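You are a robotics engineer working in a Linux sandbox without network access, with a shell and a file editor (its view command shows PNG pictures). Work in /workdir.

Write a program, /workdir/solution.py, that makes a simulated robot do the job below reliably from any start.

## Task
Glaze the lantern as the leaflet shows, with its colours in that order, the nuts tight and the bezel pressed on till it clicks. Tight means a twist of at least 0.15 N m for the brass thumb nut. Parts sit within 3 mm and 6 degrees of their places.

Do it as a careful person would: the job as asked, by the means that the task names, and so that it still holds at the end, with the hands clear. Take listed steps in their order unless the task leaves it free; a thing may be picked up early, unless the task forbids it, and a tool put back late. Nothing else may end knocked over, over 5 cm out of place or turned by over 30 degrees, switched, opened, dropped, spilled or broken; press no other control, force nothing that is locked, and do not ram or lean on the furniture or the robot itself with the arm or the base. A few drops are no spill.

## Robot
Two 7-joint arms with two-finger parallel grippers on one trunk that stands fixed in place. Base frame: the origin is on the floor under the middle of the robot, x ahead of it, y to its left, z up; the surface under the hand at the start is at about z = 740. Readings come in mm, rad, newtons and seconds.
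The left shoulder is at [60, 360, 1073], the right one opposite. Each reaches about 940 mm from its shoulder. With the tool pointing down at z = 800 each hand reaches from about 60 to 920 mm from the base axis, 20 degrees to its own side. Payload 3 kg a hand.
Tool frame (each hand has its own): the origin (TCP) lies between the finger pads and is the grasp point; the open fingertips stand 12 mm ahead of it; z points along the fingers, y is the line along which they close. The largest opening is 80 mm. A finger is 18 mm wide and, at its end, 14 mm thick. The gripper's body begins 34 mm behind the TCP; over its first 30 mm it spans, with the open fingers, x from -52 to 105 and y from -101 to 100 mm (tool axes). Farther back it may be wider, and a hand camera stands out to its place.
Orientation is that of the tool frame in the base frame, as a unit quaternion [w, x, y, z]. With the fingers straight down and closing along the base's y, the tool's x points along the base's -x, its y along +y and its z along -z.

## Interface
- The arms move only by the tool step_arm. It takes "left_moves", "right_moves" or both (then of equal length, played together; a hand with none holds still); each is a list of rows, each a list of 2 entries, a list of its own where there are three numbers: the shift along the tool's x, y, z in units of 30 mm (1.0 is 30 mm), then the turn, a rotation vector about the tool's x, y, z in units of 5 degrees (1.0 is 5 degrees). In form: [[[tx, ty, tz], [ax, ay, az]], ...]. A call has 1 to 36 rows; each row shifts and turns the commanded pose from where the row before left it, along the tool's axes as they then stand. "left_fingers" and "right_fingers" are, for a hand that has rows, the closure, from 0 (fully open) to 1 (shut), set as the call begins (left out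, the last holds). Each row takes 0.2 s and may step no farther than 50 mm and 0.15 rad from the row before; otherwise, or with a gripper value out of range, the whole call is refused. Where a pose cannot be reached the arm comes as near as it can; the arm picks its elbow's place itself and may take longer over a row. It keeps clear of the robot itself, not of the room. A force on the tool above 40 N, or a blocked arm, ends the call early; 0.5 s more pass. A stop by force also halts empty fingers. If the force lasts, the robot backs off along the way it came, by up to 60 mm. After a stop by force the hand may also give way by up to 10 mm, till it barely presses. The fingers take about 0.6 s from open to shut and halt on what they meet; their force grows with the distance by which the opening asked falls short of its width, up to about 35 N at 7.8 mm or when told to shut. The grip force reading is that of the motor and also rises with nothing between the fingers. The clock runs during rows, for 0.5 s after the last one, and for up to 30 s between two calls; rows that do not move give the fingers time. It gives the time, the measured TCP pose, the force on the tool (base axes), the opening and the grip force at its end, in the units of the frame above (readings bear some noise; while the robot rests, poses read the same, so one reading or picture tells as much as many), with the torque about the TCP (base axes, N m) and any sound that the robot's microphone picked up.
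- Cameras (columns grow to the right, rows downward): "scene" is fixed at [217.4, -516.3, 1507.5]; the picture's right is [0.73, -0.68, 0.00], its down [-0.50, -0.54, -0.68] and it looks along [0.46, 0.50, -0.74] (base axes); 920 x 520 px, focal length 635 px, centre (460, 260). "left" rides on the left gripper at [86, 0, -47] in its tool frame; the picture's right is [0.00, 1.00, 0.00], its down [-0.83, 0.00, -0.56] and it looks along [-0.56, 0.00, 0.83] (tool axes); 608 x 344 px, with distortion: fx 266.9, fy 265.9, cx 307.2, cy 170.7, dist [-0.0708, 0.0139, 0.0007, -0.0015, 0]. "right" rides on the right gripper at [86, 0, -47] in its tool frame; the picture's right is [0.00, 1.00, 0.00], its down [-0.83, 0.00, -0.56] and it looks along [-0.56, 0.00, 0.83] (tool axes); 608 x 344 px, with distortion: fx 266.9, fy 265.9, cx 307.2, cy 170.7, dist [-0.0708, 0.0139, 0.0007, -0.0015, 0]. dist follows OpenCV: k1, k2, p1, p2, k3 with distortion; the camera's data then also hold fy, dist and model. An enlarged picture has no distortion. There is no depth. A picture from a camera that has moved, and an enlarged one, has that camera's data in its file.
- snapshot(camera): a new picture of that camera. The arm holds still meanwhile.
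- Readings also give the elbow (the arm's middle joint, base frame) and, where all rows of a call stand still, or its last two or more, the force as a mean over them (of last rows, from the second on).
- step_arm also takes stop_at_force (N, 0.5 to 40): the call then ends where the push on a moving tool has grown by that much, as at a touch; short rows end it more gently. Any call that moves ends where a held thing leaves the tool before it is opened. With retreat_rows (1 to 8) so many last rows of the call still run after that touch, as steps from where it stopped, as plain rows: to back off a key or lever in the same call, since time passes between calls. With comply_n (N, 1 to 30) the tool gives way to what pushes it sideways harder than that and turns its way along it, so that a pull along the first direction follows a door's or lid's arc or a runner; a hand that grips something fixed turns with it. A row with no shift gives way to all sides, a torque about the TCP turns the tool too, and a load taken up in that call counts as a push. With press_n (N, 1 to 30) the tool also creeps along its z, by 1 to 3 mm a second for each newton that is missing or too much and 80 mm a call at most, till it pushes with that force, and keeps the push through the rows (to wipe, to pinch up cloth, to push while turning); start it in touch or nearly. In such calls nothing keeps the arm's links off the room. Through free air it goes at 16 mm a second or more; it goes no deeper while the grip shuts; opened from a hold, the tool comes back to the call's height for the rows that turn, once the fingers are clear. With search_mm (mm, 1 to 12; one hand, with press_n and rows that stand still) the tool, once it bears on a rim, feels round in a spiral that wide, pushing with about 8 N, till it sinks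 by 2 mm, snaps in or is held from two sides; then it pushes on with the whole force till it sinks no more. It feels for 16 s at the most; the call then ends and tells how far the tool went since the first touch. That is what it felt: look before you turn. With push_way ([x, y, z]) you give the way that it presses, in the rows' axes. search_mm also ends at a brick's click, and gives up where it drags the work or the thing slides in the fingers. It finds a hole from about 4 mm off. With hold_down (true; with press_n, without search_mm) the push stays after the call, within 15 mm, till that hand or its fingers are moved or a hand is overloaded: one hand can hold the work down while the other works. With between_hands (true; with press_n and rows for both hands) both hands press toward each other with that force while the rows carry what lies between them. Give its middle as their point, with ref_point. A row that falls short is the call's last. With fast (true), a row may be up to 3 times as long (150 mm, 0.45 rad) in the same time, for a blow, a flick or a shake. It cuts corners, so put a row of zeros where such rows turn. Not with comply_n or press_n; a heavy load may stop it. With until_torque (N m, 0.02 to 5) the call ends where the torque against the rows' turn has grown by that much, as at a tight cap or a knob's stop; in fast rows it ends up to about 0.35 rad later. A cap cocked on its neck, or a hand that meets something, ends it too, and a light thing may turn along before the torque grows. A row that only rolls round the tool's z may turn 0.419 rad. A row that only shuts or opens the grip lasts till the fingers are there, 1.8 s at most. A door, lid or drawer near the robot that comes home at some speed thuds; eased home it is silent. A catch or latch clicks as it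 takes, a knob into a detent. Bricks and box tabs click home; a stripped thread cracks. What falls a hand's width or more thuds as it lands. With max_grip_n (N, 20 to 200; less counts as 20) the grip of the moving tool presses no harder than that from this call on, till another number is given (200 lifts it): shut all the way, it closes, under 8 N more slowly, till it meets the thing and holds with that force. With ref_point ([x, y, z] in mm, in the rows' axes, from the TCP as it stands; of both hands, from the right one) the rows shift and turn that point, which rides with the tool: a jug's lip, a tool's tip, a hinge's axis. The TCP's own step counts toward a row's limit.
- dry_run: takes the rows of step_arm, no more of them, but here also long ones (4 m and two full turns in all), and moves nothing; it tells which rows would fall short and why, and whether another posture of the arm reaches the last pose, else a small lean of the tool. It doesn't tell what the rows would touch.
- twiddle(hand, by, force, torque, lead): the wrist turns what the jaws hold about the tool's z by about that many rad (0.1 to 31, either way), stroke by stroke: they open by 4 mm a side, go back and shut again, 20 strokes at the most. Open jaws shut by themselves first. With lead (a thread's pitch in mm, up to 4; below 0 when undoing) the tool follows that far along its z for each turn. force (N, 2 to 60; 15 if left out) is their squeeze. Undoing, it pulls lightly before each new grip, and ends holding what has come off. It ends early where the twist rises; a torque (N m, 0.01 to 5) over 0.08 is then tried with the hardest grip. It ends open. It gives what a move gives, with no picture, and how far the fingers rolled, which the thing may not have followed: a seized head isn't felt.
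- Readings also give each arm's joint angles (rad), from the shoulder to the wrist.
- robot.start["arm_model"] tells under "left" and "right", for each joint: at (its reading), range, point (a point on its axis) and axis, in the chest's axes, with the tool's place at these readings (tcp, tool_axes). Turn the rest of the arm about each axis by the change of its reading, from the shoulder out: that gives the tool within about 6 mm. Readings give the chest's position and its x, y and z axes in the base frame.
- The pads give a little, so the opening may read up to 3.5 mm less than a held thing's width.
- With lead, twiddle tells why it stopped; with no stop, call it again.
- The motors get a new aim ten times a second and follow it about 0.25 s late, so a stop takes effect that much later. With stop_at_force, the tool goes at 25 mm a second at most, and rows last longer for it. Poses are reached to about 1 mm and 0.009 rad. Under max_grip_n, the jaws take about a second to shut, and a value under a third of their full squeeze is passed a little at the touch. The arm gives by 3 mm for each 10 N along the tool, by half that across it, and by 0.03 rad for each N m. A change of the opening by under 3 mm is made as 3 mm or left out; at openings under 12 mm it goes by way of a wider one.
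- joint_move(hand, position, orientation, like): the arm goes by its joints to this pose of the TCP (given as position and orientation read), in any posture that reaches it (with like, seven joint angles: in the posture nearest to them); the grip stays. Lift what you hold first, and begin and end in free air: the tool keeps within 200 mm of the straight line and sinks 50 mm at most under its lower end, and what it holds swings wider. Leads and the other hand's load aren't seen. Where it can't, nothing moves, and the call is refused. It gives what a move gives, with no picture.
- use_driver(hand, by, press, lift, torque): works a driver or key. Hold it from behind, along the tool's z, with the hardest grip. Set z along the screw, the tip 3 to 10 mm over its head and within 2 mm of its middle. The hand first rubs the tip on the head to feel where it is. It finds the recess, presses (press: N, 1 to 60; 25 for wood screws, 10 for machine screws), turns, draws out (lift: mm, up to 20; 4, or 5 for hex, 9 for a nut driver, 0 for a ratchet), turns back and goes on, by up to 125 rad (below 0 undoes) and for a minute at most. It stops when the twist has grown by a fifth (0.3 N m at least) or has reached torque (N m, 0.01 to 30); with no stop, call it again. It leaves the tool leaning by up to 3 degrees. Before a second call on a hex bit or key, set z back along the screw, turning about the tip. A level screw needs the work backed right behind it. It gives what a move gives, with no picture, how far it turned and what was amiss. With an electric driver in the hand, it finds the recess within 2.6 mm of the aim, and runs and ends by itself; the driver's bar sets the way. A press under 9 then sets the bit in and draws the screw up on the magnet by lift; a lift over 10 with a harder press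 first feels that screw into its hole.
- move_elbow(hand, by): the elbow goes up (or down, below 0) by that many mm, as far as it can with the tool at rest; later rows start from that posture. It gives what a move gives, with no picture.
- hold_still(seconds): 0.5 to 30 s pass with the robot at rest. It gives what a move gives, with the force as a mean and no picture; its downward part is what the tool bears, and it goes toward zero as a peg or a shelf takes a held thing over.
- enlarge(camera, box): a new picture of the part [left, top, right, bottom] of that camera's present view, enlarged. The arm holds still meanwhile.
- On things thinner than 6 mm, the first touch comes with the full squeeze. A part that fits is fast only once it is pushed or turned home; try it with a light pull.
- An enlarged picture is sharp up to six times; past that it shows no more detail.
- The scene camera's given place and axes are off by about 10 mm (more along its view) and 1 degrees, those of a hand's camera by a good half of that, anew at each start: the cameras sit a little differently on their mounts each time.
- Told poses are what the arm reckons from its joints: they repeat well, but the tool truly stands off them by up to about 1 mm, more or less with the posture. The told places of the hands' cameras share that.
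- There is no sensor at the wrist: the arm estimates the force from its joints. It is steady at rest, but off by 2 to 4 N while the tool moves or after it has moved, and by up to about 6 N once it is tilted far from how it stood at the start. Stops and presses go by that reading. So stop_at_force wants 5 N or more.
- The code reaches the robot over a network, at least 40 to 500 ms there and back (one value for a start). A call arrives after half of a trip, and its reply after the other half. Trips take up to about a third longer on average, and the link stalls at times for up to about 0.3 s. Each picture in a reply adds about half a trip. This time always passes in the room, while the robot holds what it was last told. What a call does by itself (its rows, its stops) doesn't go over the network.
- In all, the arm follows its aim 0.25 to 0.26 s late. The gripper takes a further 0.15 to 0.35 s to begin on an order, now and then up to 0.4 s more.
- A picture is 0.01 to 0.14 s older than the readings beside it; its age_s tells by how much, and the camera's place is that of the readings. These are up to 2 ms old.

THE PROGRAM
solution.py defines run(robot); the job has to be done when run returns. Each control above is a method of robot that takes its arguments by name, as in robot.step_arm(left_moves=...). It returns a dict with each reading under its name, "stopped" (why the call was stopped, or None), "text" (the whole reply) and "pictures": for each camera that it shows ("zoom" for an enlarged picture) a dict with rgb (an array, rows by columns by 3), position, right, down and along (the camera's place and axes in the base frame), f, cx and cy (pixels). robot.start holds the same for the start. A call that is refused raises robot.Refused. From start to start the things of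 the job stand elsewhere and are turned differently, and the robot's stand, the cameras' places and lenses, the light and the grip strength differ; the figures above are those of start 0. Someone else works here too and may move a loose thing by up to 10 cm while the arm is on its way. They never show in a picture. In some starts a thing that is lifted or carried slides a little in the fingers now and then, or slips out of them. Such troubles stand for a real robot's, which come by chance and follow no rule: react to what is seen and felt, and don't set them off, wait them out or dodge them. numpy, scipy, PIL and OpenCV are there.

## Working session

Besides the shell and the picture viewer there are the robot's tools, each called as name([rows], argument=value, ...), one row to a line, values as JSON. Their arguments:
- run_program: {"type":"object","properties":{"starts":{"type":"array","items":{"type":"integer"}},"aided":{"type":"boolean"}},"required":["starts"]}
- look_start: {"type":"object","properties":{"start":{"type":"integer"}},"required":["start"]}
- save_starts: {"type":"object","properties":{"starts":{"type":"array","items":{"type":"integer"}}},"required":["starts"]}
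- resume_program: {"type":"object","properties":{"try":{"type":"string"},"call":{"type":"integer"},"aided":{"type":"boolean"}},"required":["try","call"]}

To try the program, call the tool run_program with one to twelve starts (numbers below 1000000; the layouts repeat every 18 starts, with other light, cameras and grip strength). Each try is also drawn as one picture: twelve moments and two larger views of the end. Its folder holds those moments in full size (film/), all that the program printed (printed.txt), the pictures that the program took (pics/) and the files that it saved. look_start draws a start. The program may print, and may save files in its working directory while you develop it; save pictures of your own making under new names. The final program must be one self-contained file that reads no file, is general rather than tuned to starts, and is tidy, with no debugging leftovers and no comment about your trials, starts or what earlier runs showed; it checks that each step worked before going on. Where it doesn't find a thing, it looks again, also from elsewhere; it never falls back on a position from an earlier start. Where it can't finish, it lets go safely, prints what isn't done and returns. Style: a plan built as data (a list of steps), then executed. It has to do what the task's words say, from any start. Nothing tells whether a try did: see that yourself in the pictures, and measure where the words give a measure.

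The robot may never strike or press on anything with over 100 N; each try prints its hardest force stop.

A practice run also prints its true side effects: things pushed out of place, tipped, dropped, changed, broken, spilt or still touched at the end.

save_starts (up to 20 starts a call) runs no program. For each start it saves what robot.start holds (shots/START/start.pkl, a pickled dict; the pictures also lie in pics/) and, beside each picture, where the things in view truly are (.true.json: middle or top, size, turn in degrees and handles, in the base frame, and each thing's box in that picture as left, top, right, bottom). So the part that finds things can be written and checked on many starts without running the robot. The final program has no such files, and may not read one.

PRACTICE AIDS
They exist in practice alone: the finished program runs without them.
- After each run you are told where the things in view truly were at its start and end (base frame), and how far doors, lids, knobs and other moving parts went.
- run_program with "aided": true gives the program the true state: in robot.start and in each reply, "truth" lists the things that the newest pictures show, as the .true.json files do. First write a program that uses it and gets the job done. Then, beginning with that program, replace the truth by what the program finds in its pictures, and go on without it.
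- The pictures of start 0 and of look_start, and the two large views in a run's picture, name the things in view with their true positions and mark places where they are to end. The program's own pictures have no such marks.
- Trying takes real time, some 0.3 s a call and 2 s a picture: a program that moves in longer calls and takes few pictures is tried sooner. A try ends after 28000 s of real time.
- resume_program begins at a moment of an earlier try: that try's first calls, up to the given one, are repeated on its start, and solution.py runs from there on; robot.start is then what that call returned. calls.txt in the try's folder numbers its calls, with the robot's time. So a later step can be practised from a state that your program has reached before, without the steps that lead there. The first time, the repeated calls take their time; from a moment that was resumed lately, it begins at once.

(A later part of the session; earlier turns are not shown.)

```bash
cd /workdir; cat dev/s4_arm.py dev/s1_geom.py; cat dev/build.sh; cat dev/h1.py dev/off.py
```

```text
# ---------------------------------------------------------------- the arms

FINGERTIP = 12.3
EASY_STRETCH, FULL_STRETCH = 692, 713
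SWIVEL = .55
ROW_SHIFT, ROW_TURN, ROWS_A_CALL = 45, 8, 36


def skin(xs, ys, zs, step=5):
    """Points on the faces of a box."""
    axes = [np.linspace(low, high, int(np.ceil(abs(high - low) / step)) + 1) for low, high in (xs, ys, zs)]
    points = block(*axes)
    return points[np.any([np.isin(points[:, i], ends) for i, ends in enumerate((xs, ys, zs))], axis=0)]


def hand_body():
    body = skin((-19, 19), (-101, 101), (-110, -34))
    body[:, 0] *= 1 + (-34 - body[:, 2]) / 110
    return np.vstack([body[body[:, 2] > -110], skin((-52, -30), (-16, 16), (-81, -45)),
                      skin((76, 112), (-12, 12), (-83, -49)), lathe((44, -110), (44, -140), (50, -170), corners=48)])


def finger_skin():
    points = skin((-9, 9), (0, 14.5), (-34, FINGERTIP), 4)
    points[:, 1] *= np.interp(points[:, 2], (-22, -5), (1.7, 1))
    return points


HAND_BODY, FINGER_SKIN = hand_body(), finger_skin()


def hand_points(gap):
    one = FINGER_SKIN + (0, gap / 2, 0)
    return np.vstack([HAND_BODY, one, one * (1, -1, 1)])


def arm_points(gap):
    """The hand and the room that the wrist may take up behind it, which matters where the hand is steeply tilted."""
    return np.vstack([hand_points(gap), lathe((100, -160), (143, -207), corners=60)])


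def arc(start, centre, now, last, row):
    """Poses on the clockwise arc from the start round an upright axis, from the pose now to the last angle."""
    axis, first = pose((*centre, 0)), wrap(heading(start) - heading(now))
    angles = np.linspace(first, last, int(abs(last - first) / row) + 2)[1:]
    return [axis @ spin(-angle) @ inverse(axis) @ start for angle in angles]


def pivot(*tools):
    """Where an upright axis stands that lies midway between the fingers at both tool poses."""
    return np.linalg.solve([tool[:2, 1] for tool in tools], [tool[:2, 1] @ tool[:2, 3] for tool in tools])


class Arm:
    def __init__(self, robot, side):
        self.robot, self.side = robot, side
        self.outward = 1 if side == "left" else -1
        self.shoulder = np.add(robot.start["arm_model"][side]["point"][0], robot.start["chest position"])
        self.read(robot.start)
        self.aim = self.pose
        self.lens = robot.start["pictures"][side]
        self.eye, self.mount = inverse(self.pose) @ camera_pose(self.lens), Offset()

    def read(self, reply):
        w, x, y, z = reply[self.side + "_orientation"]
        self.pose = pose(reply[self.side + "_position"], Rotation.from_quat([x, y, z, w]).as_rotvec(degrees=True))
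        self.gap = reply[self.side + "_finger_gap"]
        self.reply = reply

    def fingers(self):
        return [Thing(FINGER, self.pose @ spin(side) @ pose((0, self.gap / 2, 0))) for side in (0, 180)]

    def look(self, points=None, margin=12):
        """A picture of all that the camera sees, or a closer one of the points."""
        size = np.array(self.lens["rgb"].shape[1::-1])
        low, high = np.zeros(2), size
        if points is not None:
            local = carry(inverse(self.pose @ self.eye @ self.mount.pose), points)
            flat = np.clip(local[:, :2] / np.maximum(local[:, 2:], 15), -1.3, 1.3)
            flat *= 1 + self.lens["dist"][0] * (flat ** 2).sum(1, keepdims=True)
            pixels = flat * self.lens["f"] + (self.lens["cx"], self.lens["cy"])
            half = size / 2 * np.clip(max((np.ptp(pixels, axis=0) + 2 * margin) / size), 1 / 5, 1)
            middle = np.clip((pixels.min(0) + pixels.max(0)) / 2, half, size - half)
            low, high = middle - half, middle + half
        reply = self.robot.enlarge(camera=self.side, box=np.rint([*low, *high]).astype(int).tolist())
        return View(reply["pictures"]["zoom"], self.mount, self.fingers())

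    def viewpoint(self, target, yaw, tilt, away):
        """The tool pose at which the camera looks at the target from so far away."""
        tool = attitude(yaw, tilt)
        return shifted(tool, target - carry(tool @ self.eye, (0, 0, away)))

    def bearing(self, place):
        x, y, _ = place - self.shoulder
        return np.degrees(np.arctan2(y, x))

    def stretch(self, tool):
        """How far the wrist is from the shoulder at this tool pose."""
        x, y, z = (tool[:3, 3] - self.shoulder) @ tool[:3, :3]
        return np.hypot(np.hypot(x, y) - 88, z - 207)

    def easy_yaw(self, tool):
        return self.bearing(tool[:3, 3]) - 45 * self.outward

    def twist(self, tool):
        """How far the last joint is from the middle of its range at this tool pose."""
        return wrap(heading(tool) - self.easy_yaw(tool))

    def strain(self, tool):
        """What a pose costs the arm; infinite where it is out of reach."""
        stretch, twist = self.stretch(tool), abs(self.twist(tool))
        if stretch > FULL_STRETCH or twist > 150:
            return np.inf
        return .5 * max(0, stretch - EASY_STRETCH) + .015 * twist + .1 * max(0, twist - 120)

    def within_reach(self, tool, stretch=FULL_STRETCH):
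        while self.stretch(tool) > stretch:
            tool = shifted(tool, polar(-3, self.bearing(tool[:3, 3])))
        return tool

    def line(self, start, end, step=ROW_SHIFT):
        """Poses along a straight line, with the wrist turning the way round that its last joint allows."""
        yaw0, yaw1 = (self.easy_yaw(tool) + self.twist(tool) for tool in (start, end))
        first = spin(-yaw0) @ pose(turn=turn_of(start))
        lean = turn_of(inverse(first) @ spin(-yaw1) @ end)
        rows = np.ceil(max(1e-6, distance(start, end) / step, (np.linalg.norm(lean) + abs(yaw1 - yaw0)) / ROW_TURN))
        return [pose((1 - t) * start[:3, 3] + t * end[:3, 3], (0, 0, (1 - t) * yaw0 + t * yaw1))
                @ first @ pose(turn=t * lean) for t in np.arange(1, rows + 1) / rows]

    def route(self, start, end, height):
        """Up to the given height, across and down again."""
        over_start, over_end = (raised(tool, max(0, height - tool[2, 3])) for tool in (start, end))
        across = [self.within_reach(tool) for tool in self.line(over_start, over_end, ROW_SHIFT - 8)]
        way = [start]
        for tool in [over_start] + across + [end]:
            if not np.allclose(tool, way[-1]):
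                way += self.line(way[-1], tool)
        return way[1:]

    def rows(self, way):
        steps = [inverse(a) @ b for a, b in zip([self.aim] + way, way)]
        return {self.side + "_moves": [[(step[:3, 3] / 30).tolist(), (turn_of(step) / 5).tolist()] for step in steps]}

    def could_follow(self, way):
        """Whether the arm can follow the way, lean to and fro at its end, and stand upright again."""
        last, stride = way[-1], len(way) // (ROWS_A_CALL - 3) + 1
        way = way[::-stride][::-1] + [last @ pose(turn=(0, lean, 0)) for lean in (8, -8)]
        way.append(self.within_reach(attitude(heading(last), 0, last[:3, 3] + (0, 0, 60)), EASY_STRETCH))
        try:
            return "every row is in reach" in self.robot.dry_run(**self.rows(way))["text"]
        except self.robot.Refused:
            return False

    def follow(self, way, gap=None, **guards):
        """Runs along the poses and tells whether the hand got to the last one."""
        if gap is not None:
            guards[self.side + "_fingers"] = float(np.clip(1 - gap / 80, 0, 1))
        for first in range(0, len(way), ROWS_A_CALL):
            part = way[first:first + ROWS_A_CALL]
            self.read(self.robot.step_arm(**self.rows(part), **guards))
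            self.aim = self.pose if self.reply["stopped"] else part[-1]
            if self.reply["stopped"] or max(distance(self.pose, part[-1]), angle_between(self.pose, part[-1])) > 6:
                return False
        return True

    def move(self, tool, step=ROW_SHIFT):
        """Moves the hand through free air; tells whether it got there."""
        arrived = self.follow(self.line(self.aim, tool, step))
        self.settle()
        return arrived

    def feel(self, tool, step, force):
        """Moves the hand till it touches something; tells whether the way was free."""
        return self.follow(self.line(self.aim, tool, step), stop_at_force=force)

    def ease_off(self):
        """Ends a push downward, so that the fingers can open or shut without scraping."""
        self.follow([raised(self.pose, .3)])

    def settle(self):
        """Rows count from the last aim, which a stop leaves unknown; in free air the reading tells where it is."""
        off = inverse(self.aim) @ self.pose
        share = np.clip(distance(self.aim, self.pose) / 1.5, .3, 1)
        self.aim = self.aim @ pose(share * off[:3, 3], share * turn_of(off))

    def lift_elbow(self):
        """Left to itself the elbow sinks, till a joint comes to its end."""
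        if abs(self.reply[self.side + "_joint angles"][2]) > SWIVEL:
            self.read(self.robot.move_elbow(hand=self.side, by=150))

    def open_to(self, gap):
        for _ in range(3):
            self.follow([self.aim], gap)
            if self.gap > gap - 2.5:
                return

    def shut_on(self, width):
        """Shuts the fingers, and gives them more time while they have not come to the width."""
        for _ in range(3):
            self.follow([self.aim], 0)
            if self.gap < width + 1:
                return

    def holds_fast(self):
        """Tries what the fingers hold with a light pull."""
        before = self.pose
        self.follow(self.line(self.aim, raised(before, 4), 3))
        return (self.pose - before)[2, 3] < 2

    def heard_click(self):
        return any(line.startswith("heard") and ("snap" in line or "click" in line)
                   for line in self.reply["text"].splitlines())
import itertools
from dataclasses import dataclass, field, replace
from functools import partial

import cv2
import numpy as np
from scipy.linalg import block_diag
from scipy.ndimage import map_coordinates
from scipy.spatial import ConvexHull
from scipy.spatial.transform import Rotation


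class Trouble(Exception):
    """A step could not be done."""


# ---------------------------------------------------------------- geometry
# A pose is a 4 x 4 matrix. Lengths are in mm, angles in degrees.

def pose(place=(0, 0, 0), turn=(0, 0, 0)):
    result = np.eye(4)
    result[:3, :3] = Rotation.from_rotvec(turn, degrees=True).as_matrix()
    result[:3, 3] = place
    return result


def spin(angle):
    return pose(turn=(0, 0, angle))


def shifted(frame, by):
    return pose(by) @ frame


def raised(frame, by):
    return shifted(frame, (0, 0, by))


def inverse(frame):
    return np.linalg.inv(frame)


def carry(frame, points):
    return np.asarray(points) @ frame[:3, :3].T + frame[:3, 3]


def turn_of(frame):
    return Rotation.from_matrix(frame[:3, :3]).as_rotvec(degrees=True)


def heading(frame):
    """The turn about the vertical, read from the y axis."""
    return np.degrees(np.arctan2(-frame[0, 1], frame[1, 1]))


def slant(frame):
    """The angle between the z axis and the vertical."""
    return np.degrees(np.arccos(np.clip(frame[2, 2], -1, 1)))


def tool_tilt(tool):
    """The angle between the fingers and straight down."""
    return 180 - slant(tool)


def wrap(angle, period=360):
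    return (angle + period / 2) % period - period / 2


def distance(a, b):
    return np.linalg.norm(a[:3, 3] - b[:3, 3])


def angle_between(a, b):
    return np.linalg.norm(turn_of(inverse(a) @ b))


def attitude(yaw, tilt=0, place=(0, 0, 0)):
    """A tool pose with the fingers down, then tilted toward the direction yaw."""
    return pose(place, (0, 0, yaw)) @ pose(turn=(0, 180 - tilt, 0))


def polar(radius, angle, z=0):
    return np.array([radius * np.cos(np.radians(angle)), radius * np.sin(np.radians(angle)), z])


def ring(radius, z, corners=36, first=0):
    return np.array([polar(radius, first + 360 * i / corners, z) for i in range(corners)])


def lathe(*profile, corners=36, first=0):
    return np.vstack([ring(radius, z, corners, first) for radius, z in profile])


def block(xs, ys, zs):
    return np.array(list(itertools.product(xs, ys, zs)), float)


class Solid:
    """A convex body."""

    def __init__(self, corners):
        self.corners = corners
        self.planes = np.unique(ConvexHull(corners).equations.round(5), axis=0)

    def contains(self, point):
        return np.all(self.planes @ np.r_[point, 1] < 0)

    def crossing(self, origins, directions, margin=0):
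        """How far rays run till they enter and leave the body; a ray that misses it enters at infinity."""
        speed = directions @ self.planes[:, :3].T
        speed = np.where(np.abs(speed) < 1e-9, 1e-9, speed)
        run = (margin - origins @ self.planes[:, :3].T - self.planes[:, 3]) / speed
        enter, leave = np.where(speed < 0, run, -np.inf).max(-1), np.where(speed > 0, run, np.inf).min(-1)
        return np.where(enter < leave, enter, np.inf), leave

#!/bin/bash
# build.sh final | build.sh dev [STOP] [state.pkl]
cd /workdir; cat dev/s[0-9]_*.py > solution.py
if [ "$1" != final ]; then cat dev/trace.py >> solution.py; echo "STOP = ${2:-99}; SKIP = '$SKIP'.split()" >> solution.py
[ -n "$EXTRA" ] && cat $EXTRA >> solution.py
if [ -n "$3" ]; then python3 -c "
import pickle;b=open('$3','rb').read();print('STATE = pickle.loads(%r)'%b);import sys;print('resume at call',pickle.loads(b)['call'],file=sys.stderr)" >> solution.py; else echo "STATE = None" >> solution.py; fi; fi
python3 -c "import solution" && wc -l solution.py
import sys, glob, cv2, numpy as np
run = sys.argv[1]; fs = sorted(f for f in glob.glob(f'/workdir/runs/{run}/pics/*.png') if '/000_' not in f)
if len(sys.argv) == 2: print([f.split('/')[-1][:-4] for f in fs]); sys.exit()
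ims = []
for n in sys.argv[2:]:
    f = fs[int(n)]; im = cv2.resize(cv2.imread(f), (456, 258)); cv2.putText(im, f.split('/')[-1] + f' #{n}', (4, 14), 0, .5, (0, 255, 255)); ims.append(im)
while len(ims) % 3: ims.append(0 * ims[0])
cv2.imwrite(f'/tmp/h_{run[-4:]}.png', np.vstack([np.hstack(ims[i:i + 3]) for i in range(0, len(ims), 3)]))
import sys, glob, pickle, time, os
exec(''.join(open(f).read() for f in sorted(glob.glob('/workdir/dev/s[0-9]_*.py'))))
OFFS = {0: (0, 1, 4, 6, 7, 9), -50: (2, 3, 15), -100: (5, 10), -150: (8, 16), 50: (11, 12, 14, 17, 13)}
def FS(s): return np.array([770. + 50 * (s % 18 == 13), -100 + [k for k in OFFS if s % 18 in OFFS[k]][0], 760])
def six(T): return np.r_[T[:3, 3], turn_of(T)]
def fmt(v, n=1): return '[' + ' '.join(f'{x:.{n}f}' for x in np.ravel(v)) + ']'
def fingers_at(tool, gap): return [Thing(FINGER, tool @ spin(a) @ pose((0, gap / 2, 0))) for a in (0, 180)]
KINDS = {k.name: k for k in list(globals().values()) if isinstance(k, Kind)}
def load(run, n, mounts=None):
    p = pickle.load(open(f'{run}/v{n:03d}.pkl', 'rb')); p['rgb'] = cv2.imread(f'{run}/v{n:03d}.png')[:, :, ::-1]
    v = View(p, mounts[p['side']] if mounts else Offset(p['mount']), fingers_at(p['tool'], p['gap']))
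    v.rgb = p['rgb']; v.tool = p['tool']; v.name = f'{run}/{n}'; v.truth = p.get('truth'); v.side = p['side']; v.gap = p['gap']; v.other = p['other']
    v.scene = [Thing(KINDS[n], *rest) for n, *rest in p['scene']]; return v
def draw(v, things, scene, span=2.5):
    im = v.rgb[:, :, ::-1].copy()
    for t in things:
        m = visible(v, t, scene); out, clear = edges(v, m, span)
        for q, c in zip(m.pixels, clear): cv2.circle(im, tuple(np.round(q).astype(int)), 0, (255, 0, 255) if c > .3 else (255, 255, 0), -1)
    cv2.putText(im, v.name[-28:], (4, 12), 0, .4, (0, 255, 255)); return im
def sheet(ims, path, cols=2):
    ims = list(ims)
    while len(ims) % cols: ims.append(0 * ims[0])
    cv2.imwrite(path, np.vstack([np.hstack(ims[i:i + cols]) for i in range(0, len(ims), cols)]))
```

```bash
cd /workdir; for d in runs/034_*; do [ -d $d ] || continue; echo "$d $(wc -l < $d/calls.txt) $(tail -1 $d/calls.txt | cut -c1-60) | $(cat $d/printed.txt | tail -1 | cut -c1-80)"; done; head -30 runs/034_start1022/calls.txt | cut -c1-200; ls runs/034_start1022; cat dev/trace.py
```

```text
runs/034_start1008 739 739 1667.0 s step_arm | The lantern is glazed.
runs/034_start1009 737 737 1243.5 s step_arm | The lantern is glazed.
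runs/034_start1010 739 739 1548.1 s step_arm | The lantern is glazed.
runs/034_start1013 730 730 1514.6 s step_arm | The lantern is glazed.
runs/034_start1016 731 731 1598.5 s step_arm | The lantern is glazed.
runs/034_start1018 904 904 1753.3 s step_arm | The lantern is glazed.
runs/034_start1019 751 751 1328.2 s step_arm | The lantern is glazed.
runs/034_start1020 671 671 1182.7 s step_arm | Stopped: no green pane was found that can be brought to its seat. Not fitted: gr
runs/034_start1021 908 908 1469.8 s step_arm | The lantern is glazed.
runs/034_start1022 60 60 152.4 s step_arm | Stopped: no candle was found that can be brought to its seat. Not fitted: candle
runs/034_start1023 124 124 399.2 s step_arm | Stopped: no chimney was found that can be brought to its seat. Not fitted: chimn
runs/034_start1025 760 760 1420.2 s step_arm | The lantern is glazed.
1 2.2 s step_arm
2 4.0 s step_arm
3 4.2 s enlarge
4 13.1 s step_arm
5 13.2 s enlarge
6 16.4 s step_arm
7 16.6 s enlarge
8 16.8 s enlarge
9 20.2 s step_arm
10 20.4 s enlarge
11 23.4 s step_arm
12 24.5 s move_elbow
13 24.7 s enlarge
14 30.9 s step_arm
15 34.9 s step_arm
16 35.1 s enlarge
17 38.3 s step_arm
18 38.5 s enlarge
19 38.7 s enlarge
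20 42.1 s step_arm
21 42.2 s enlarge
22 45.4 s step_arm
23 46.6 s move_elbow
24 46.8 s enlarge
25 55.3 s step_arm
26 55.5 s enlarge
27 57.8 s step_arm
28 58.0 s enlarge
29 60.4 s step_arm
30 60.5 s enlarge
calls.txt
film
film.png
pics
printed.txt
solution.py


# ======== development tracing
import sys, time, pickle, os, traceback
T0 = time.time(); LOG = None; JOB = None; NPIC = [0]; CALLS = [0]; TRUTH = [[]]; LASTT = [0]
def say(*a): print(f'{LASTT[0]:4.0f}', *a, file=LOG, flush=True)
def six(T): return np.r_[T[:3, 3], turn_of(T)]
def fmt(v, n=1): return '[' + ' '.join(f'{x:.{n}f}' for x in np.ravel(v)) + ']'
class Spy:
    def __init__(s, r): s.r = r; s.start = r.start; s.Refused = r.Refused
    def __getattr__(s, name):
        def call(**kw):
            r = getattr(s.r, name)(**kw); CALLS[0] += 1; LASTT[0] = r.get('t', LASTT[0]); LASTTEXT[0] = r['text']
            if name == 'enlarge': TRUTH[0] = r.get('truth') or []
            h = [l for l in r['text'].split('\n') if l.startswith('heard')]
            if h: say('   HEARD', h)
            return r
        return call
def wrapm(cls, name):
    def deco(f):
        old = getattr(cls, name); setattr(cls, name, lambda s, *a, **k: f(old, s, *a, **k))
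    return deco
@wrapm(Arm, 'follow')
def _(old, s, way, gap=None, **g):
    ok = old(s, way, gap, **g); r = s.reply; s.torque = np.array(r[s.side + '_wrist_torque']); e = six(inverse(way[-1]) @ s.pose)
    tag = 'F' if 'stop_at_force' in g else 'T' if 'until_torque' in g else 'g' if gap is not None and len(way) == 1 else 'm'
    say(f'   .{tag}', s.side[0], len(way), 'ok' if ok else 'NO', fmt(s.pose[:3, 3]), f'y{heading(s.pose):.0f}', 'e', fmt(s.pose[:3, 3] - way[-1][:3, 3]), f'{np.linalg.norm(e[3:]):.1f}', 'F', fmt(r[s.side + '_wrist_force'], 0), f'Tz {s.torque[2]:.2f} Tt {-s.torque @ s.pose[:3, 2]:.2f} gap {s.gap}', 'j', fmt(r[s.side + '_joint angles'][:3]), (r['stopped'] or '')[:90].replace('stopped in ', ''))
    return ok
@wrapm(Arm, 'look')
def _(old, s, *a, **k):
    real = s.robot.enlarge; got = {}
    class Once:
        def enlarge(_, **kw): got.update(real(**kw)); return got
    keep, s.robot = s.robot, Once(); v = old(s, *a, **k); s.robot = keep
    NPIC[0] += 1; v.n = NPIC[0]; pic = dict(got['pictures']['zoom']); rgb = pic.pop('rgb')
    cv2.imwrite(f'v{v.n:03d}.png', rgb[:, :, ::-1])
    pic.update(side=s.side, tool=s.pose, gap=s.gap, mount=s.mount.pose, truth=TRUTH[0], scene=dump_scene(JOB), other=(JOB.other(s).pose, JOB.other(s).gap))
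    pickle.dump(pic, open(f'v{v.n:03d}.pkl', 'wb')); return v
def dump_scene(j): return [(t.kind.name, t.pose.copy(), t.fitted, t.home) for t in j.scene]
NAMES = {'candle': 'battery candle', 'chimney': 'glass chimney', 'frieze': 'leaded frieze', 'roof': 'lantern roof', 'roundel': 'red glass roundel'}
def vs_truth(t, truth=None):
    n = NAMES.get(t.kind.name, t.kind.name.replace(' ', ' lantern ')); c = [x for x in truth or TRUTH[0] if x['name'] == n]
    if not c: return ''
    mid = carry(t.pose, [0, 0, {'candle': 45, 'chimney': 47.3, 'frieze': 15, 'roof': 19, 'roundel': 2.1}.get(t.kind.name, t.kind.middle()[2])])
    x = min(c, key=lambda x: np.linalg.norm(x['centre'] - mid)); return 'true-est ' + fmt(x['centre'] - mid) + (f" tilt {x['tilt']}" if x.get('tilt') else '')
_support = support
def support(views, thing, scene, *a):
    s = _support(views, thing, scene, *a)
    TRIES.append(s)
    if hasattr(views[0], 'n') and not QUIET[0]: say('   sup', thing.kind.name, [v.n for v in views], f'{s:.2f}')
    return s
QUIET = [0]
_recognise = recognise
def recognise(views, *a):
    QUIET[0] = 1; found = _recognise(views, *a); QUIET[0] = 0
    say(' found', found and found[0].kind.name, f'wall {time.time() - T0:.0f}', *[fmt(t.pose[:2, 3] - JOB.frame.pose[:2, 3], 0) + f'{wrap(heading(t.pose), t.kind.symmetry or 1):.0f}/{sorted(contrast(v, t, JOB.scene) for v in views)[-2]:.2f}/{_support(views, t, JOB.scene):.2f}' for t in found]); return found
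@wrapm(Job, 'calibrate')
def _(old, s):
    old(s); say('CAL', fmt(six(s.frame.pose), 2), 'L', fmt(six(s.left.mount.pose), 2), 'R', fmt(six(s.right.mount.pose), 2))
def tl(t): return np.degrees(np.arctan2(-t[2, 0], -t[2, 2]))
@wrapm(Job, 'choose')
def _(old, s, step, later):
    b = old(s, step, later)
    if b.goal is not None: say(f'== {len(PLAN) - len(later) - 1} turn {step.kind.name} {b.arm.side} cost {b.cost:.0f} w{b.hold.width:.0f} tilt {b.thing.tilt()} -> {slant(b.goal):.0f} hand y{heading(b.pick_pose()):.0f} t{tl(b.pick_pose()):.0f} -> y{heading(b.goal @ b.grasp):.0f} t{tl(b.goal @ b.grasp):.0f} to', fmt((b.goal - s.frame.pose)[:2, 3], 0), f'call {CALLS[0]}'); return b
    say(f'== {len(PLAN) - len(later) - 1} {step.kind.name} {heading(step.seat):.0f} {b.arm.side} cost {b.cost:.0f} w{b.hold.width} tilt {tl(b.grasp):.0f} drop {b.placing.lift:.1f} stroke {b.placing.stroke} from', fmt((b.thing.pose - s.frame.pose)[:2, 3], 0), f'call {CALLS[0]} wall {time.time() - T0:.0f}'); return b
_sw = sweep
def sweep(views, kind, site, reach, scene):
    r = _sw(views, kind, site, reach, scene); say(' sweep', [v.n for v in views], len(r), r and fmt(r[0].middle() - JOB.frame.pose[:3, 3], 0)); return r
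_fl = find_lie
def find_lie(views, thing, scene):
    QUIET[0] = 1; TRIES.clear(); ok = _fl(views, thing, scene); QUIET[0] = 0
    say(' LIE', thing.kind.name, ok, f'slant {slant(thing.pose):.0f} at', fmt(thing.middle() - JOB.frame.pose[:3, 3]), fmt(TRIES, 2), vs_truth(thing)); return ok
@wrapm(Job, 'rescue')
def _(old, s, things, step):
    t0 = time.time(); things = list(things); w = old(s, things, step)
    if things: say(' RESCUE', f'{time.time() - t0:.0f}s', w and w.thing.kind in PLATES and f'bite {bite(w.thing, raised(w.pick_pose(), -2.4))} lift {w.picking.lift:.1f} pick y{heading(w.pick_pose()):.0f} t{tl(w.pick_pose()):.0f} -> y{heading(w.place_pose(s.seat(step))):.0f} t{tl(w.place_pose(s.seat(step))):.0f}')
    return w
@wrapm(Arm, 'could_follow')
def _(old, s, way):
    ok = old(s, way); say('   dry', s.side[0], ok, '' if ok else LASTTEXT[0][:200].replace('\n', ' ')); return ok
_fp = find_posture
def find_posture(views, thing, scene):
    QUIET[0] = 1; TRIES.clear(); _fp(views, thing, scene); QUIET[0] = 0; others = [o for o in scene if o is not thing]
    ev = [agreement(views, Thing(thing.kind.ends, w), others + [Thing(thing.kind, w)], 1) for w in (thing.pose, thing.flipped())] if thing.kind.ends else []
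    say(' POSTURE', thing.kind.name, [v.n for v in views], 'tilt', thing.tilt(), f'yaw {heading(thing.pose):.0f} at', fmt(thing.middle() - JOB.frame.pose[:3, 3]), fmt(TRIES, 2), 'ends', fmt(ev, 0), vs_truth(thing))
TRIES = []; LASTTEXT = ['']
@wrapm(Job, 'pick')
def _(old, s, b):
    before = b.thing.pose
    try: old(s, b)
    finally: say(' pick d', fmt(six(inverse(before) @ b.thing.pose)), vs_truth(b.thing))
@wrapm(Job, 'inspect')
def _(old, s, arm, thing, base, *rest):
    a, b = thing.pose, base.pose; r = old(s, arm, thing, base, *rest)
    say(' hover' if s.held is not None else ' check', f'v{NPIC[0]} sup {r:.2f} d', fmt(six(inverse(a) @ thing.pose)), 'base d', fmt(six(inverse(b) @ base.pose)[[0, 1, 2, 5]]), 'at', fmt(np.r_[base.pose[:3, 3], heading(base.pose)]), vs_truth(thing)); return r
@wrapm(Arm, 'lift_elbow')
def _(old, s):
    a, p = s.reply, s.pose; old(s)
    if s.reply is not a: say('   elbow', s.side[0], fmt(a[s.side + '_joint angles']), fmt(s.reply[s.side + '_joint angles']), fmt(s.pose[:3, 3] - p[:3, 3]))
@wrapm(Job, 'confirm')
def _(old, s, b, step):
    ok = old(s, b, step)
    if not b.thing.fitted: say(' CONFIRM FAIL', ok)
    return ok
@wrapm(Job, 'find_again')
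def _(old, s, thing): say(' LOST' if sys.exc_info()[1] else ' LOOK', sys.exc_info()[1] or ''); old(s, thing)
@wrapm(Job, 'do')
def _(old, s, step, later):
    pickle.dump(dict(call=CALLS[0], npic=NPIC[0], done=len(PLAN) - len(later) - 1, scene=dump_scene(s), level=s.level, arms=[dict(aim=a.aim, mount=a.mount.pose, eye=a.eye, shoulder=a.shoulder, lens={k: v for k, v in a.lens.items() if k != 'rgb'}) for a in s.arms]), open(f'state{len(PLAN) - len(later) - 1:02d}.pkl', 'wb'))
    if len(PLAN) - len(later) - 1 >= STOP: raise Trouble('dev stop')
    old(s, step, later)
@wrapm(Job, '__init__')
def _(old, s, robot):
    global JOB; JOB = s; old(s, robot)
@wrapm(Job, 'survey')
def _(old, s):
    if not STATE: return old(s)
    K = {k.name: k for k in globals().values() if isinstance(k, Kind)}
    s.scene = [Thing(K[n], *rest) for n, *rest in STATE['scene']]; s.frame, s.board = s.scene[:2]; s.level = STATE['level']
    for a, d in zip(s.arms, STATE['arms']): a.aim, a.mount.pose, a.eye, a.shoulder = d['aim'], d['mount'], d['eye'], d['shoulder']
def EXTRA(robot): pass
_run = run; FULL = list(PLAN)
def run(robot):
    global LOG; LOG = open('log.txt', 'w'); EXTRA(robot); PLAN[:] = [s for s in FULL if s.kind.name.split()[-1] not in SKIP]
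    if STATE:
        robot.start = dict(robot.start); CALLS[0] = STATE['call']; NPIC[0] = STATE['npic']
        if 'left_position' not in robot.start: robot.start = robot.hold_still(seconds=.5); CALLS[0] += 1
        robot.start['arm_model'] = {s: dict(point=[[60, y, 0]]) for s, y in (('left', 360), ('right', -360))}; robot.start['chest position'] = [0, 0, 1073]
        robot.start['pictures'] = {s: dict(d['lens'], rgb=np.zeros((344, 608, 3))) for s, d in zip(('left', 'right'), STATE['arms'])}
        old = Job.do; Job.do = lambda s, step, later: old(s, step, later) if len(PLAN) - len(later) - 1 >= STATE['done'] else None
    try: _run(Spy(robot))
    except Exception: say(traceback.format_exc()); raise
    say('END', f'wall {time.time() - T0:.0f}')
```

```bash
cd /workdir; python3 dev/h1.py 034_start1022; python3 dev/h1.py 034_start1023; nproc; uptime
```

```text
['003_zoom', '006_zoom', '008_zoom', '009_zoom', '012_zoom', '015_zoom', '019_zoom', '022_zoom', '023_zoom', '025_zoom', '029_zoom', '032_zoom', '034_zoom', '037_zoom', '041_zoom', '043_zoom', '046_zoom', '049_zoom', '061_zoom', '063_zoom', '066_zoom', '069_zoom', '071_zoom', '074_zoom']
['003_zoom', '007_zoom', '009_zoom', '010_zoom', '013_zoom', '016_zoom', '021_zoom', '024_zoom', '025_zoom', '028_zoom', '032_zoom', '035_zoom', '037_zoom', '040_zoom', '045_zoom', '048_zoom', '050_zoom', '053_zoom', '062_zoom', '063_zoom', '069_zoom', '070_zoom', '074_zoom', '086_zoom', '088_zoom', '090_zoom', '093_zoom', '095_zoom', '098_zoom', '100_zoom', '102_zoom', '107_zoom', '109_zoom', '111_zoom', '115_zoom', '117_zoom', '121_zoom', '123_zoom', '127_zoom', '129_zoom', '131_zoom', '135_zoom', '137_zoom', '139_zoom', '143_zoom', '145_zoom', '148_zoom', '151_zoom']
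2
 16:16:05 up 20:20,  0 users,  load average: 0.02, 0.05, 0.09
```

```bash
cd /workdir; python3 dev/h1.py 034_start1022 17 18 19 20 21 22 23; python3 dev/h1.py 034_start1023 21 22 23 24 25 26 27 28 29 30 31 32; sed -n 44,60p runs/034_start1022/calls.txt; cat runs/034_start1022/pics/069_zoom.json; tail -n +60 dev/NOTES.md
```

```text
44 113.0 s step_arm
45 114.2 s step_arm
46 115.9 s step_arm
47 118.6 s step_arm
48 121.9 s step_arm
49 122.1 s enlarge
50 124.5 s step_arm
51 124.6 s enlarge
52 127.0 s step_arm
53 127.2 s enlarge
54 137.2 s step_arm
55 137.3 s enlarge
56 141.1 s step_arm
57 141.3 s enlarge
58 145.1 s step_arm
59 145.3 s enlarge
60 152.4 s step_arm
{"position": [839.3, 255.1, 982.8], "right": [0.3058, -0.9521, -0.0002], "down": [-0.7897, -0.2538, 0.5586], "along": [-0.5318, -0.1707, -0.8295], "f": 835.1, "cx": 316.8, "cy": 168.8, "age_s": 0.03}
```

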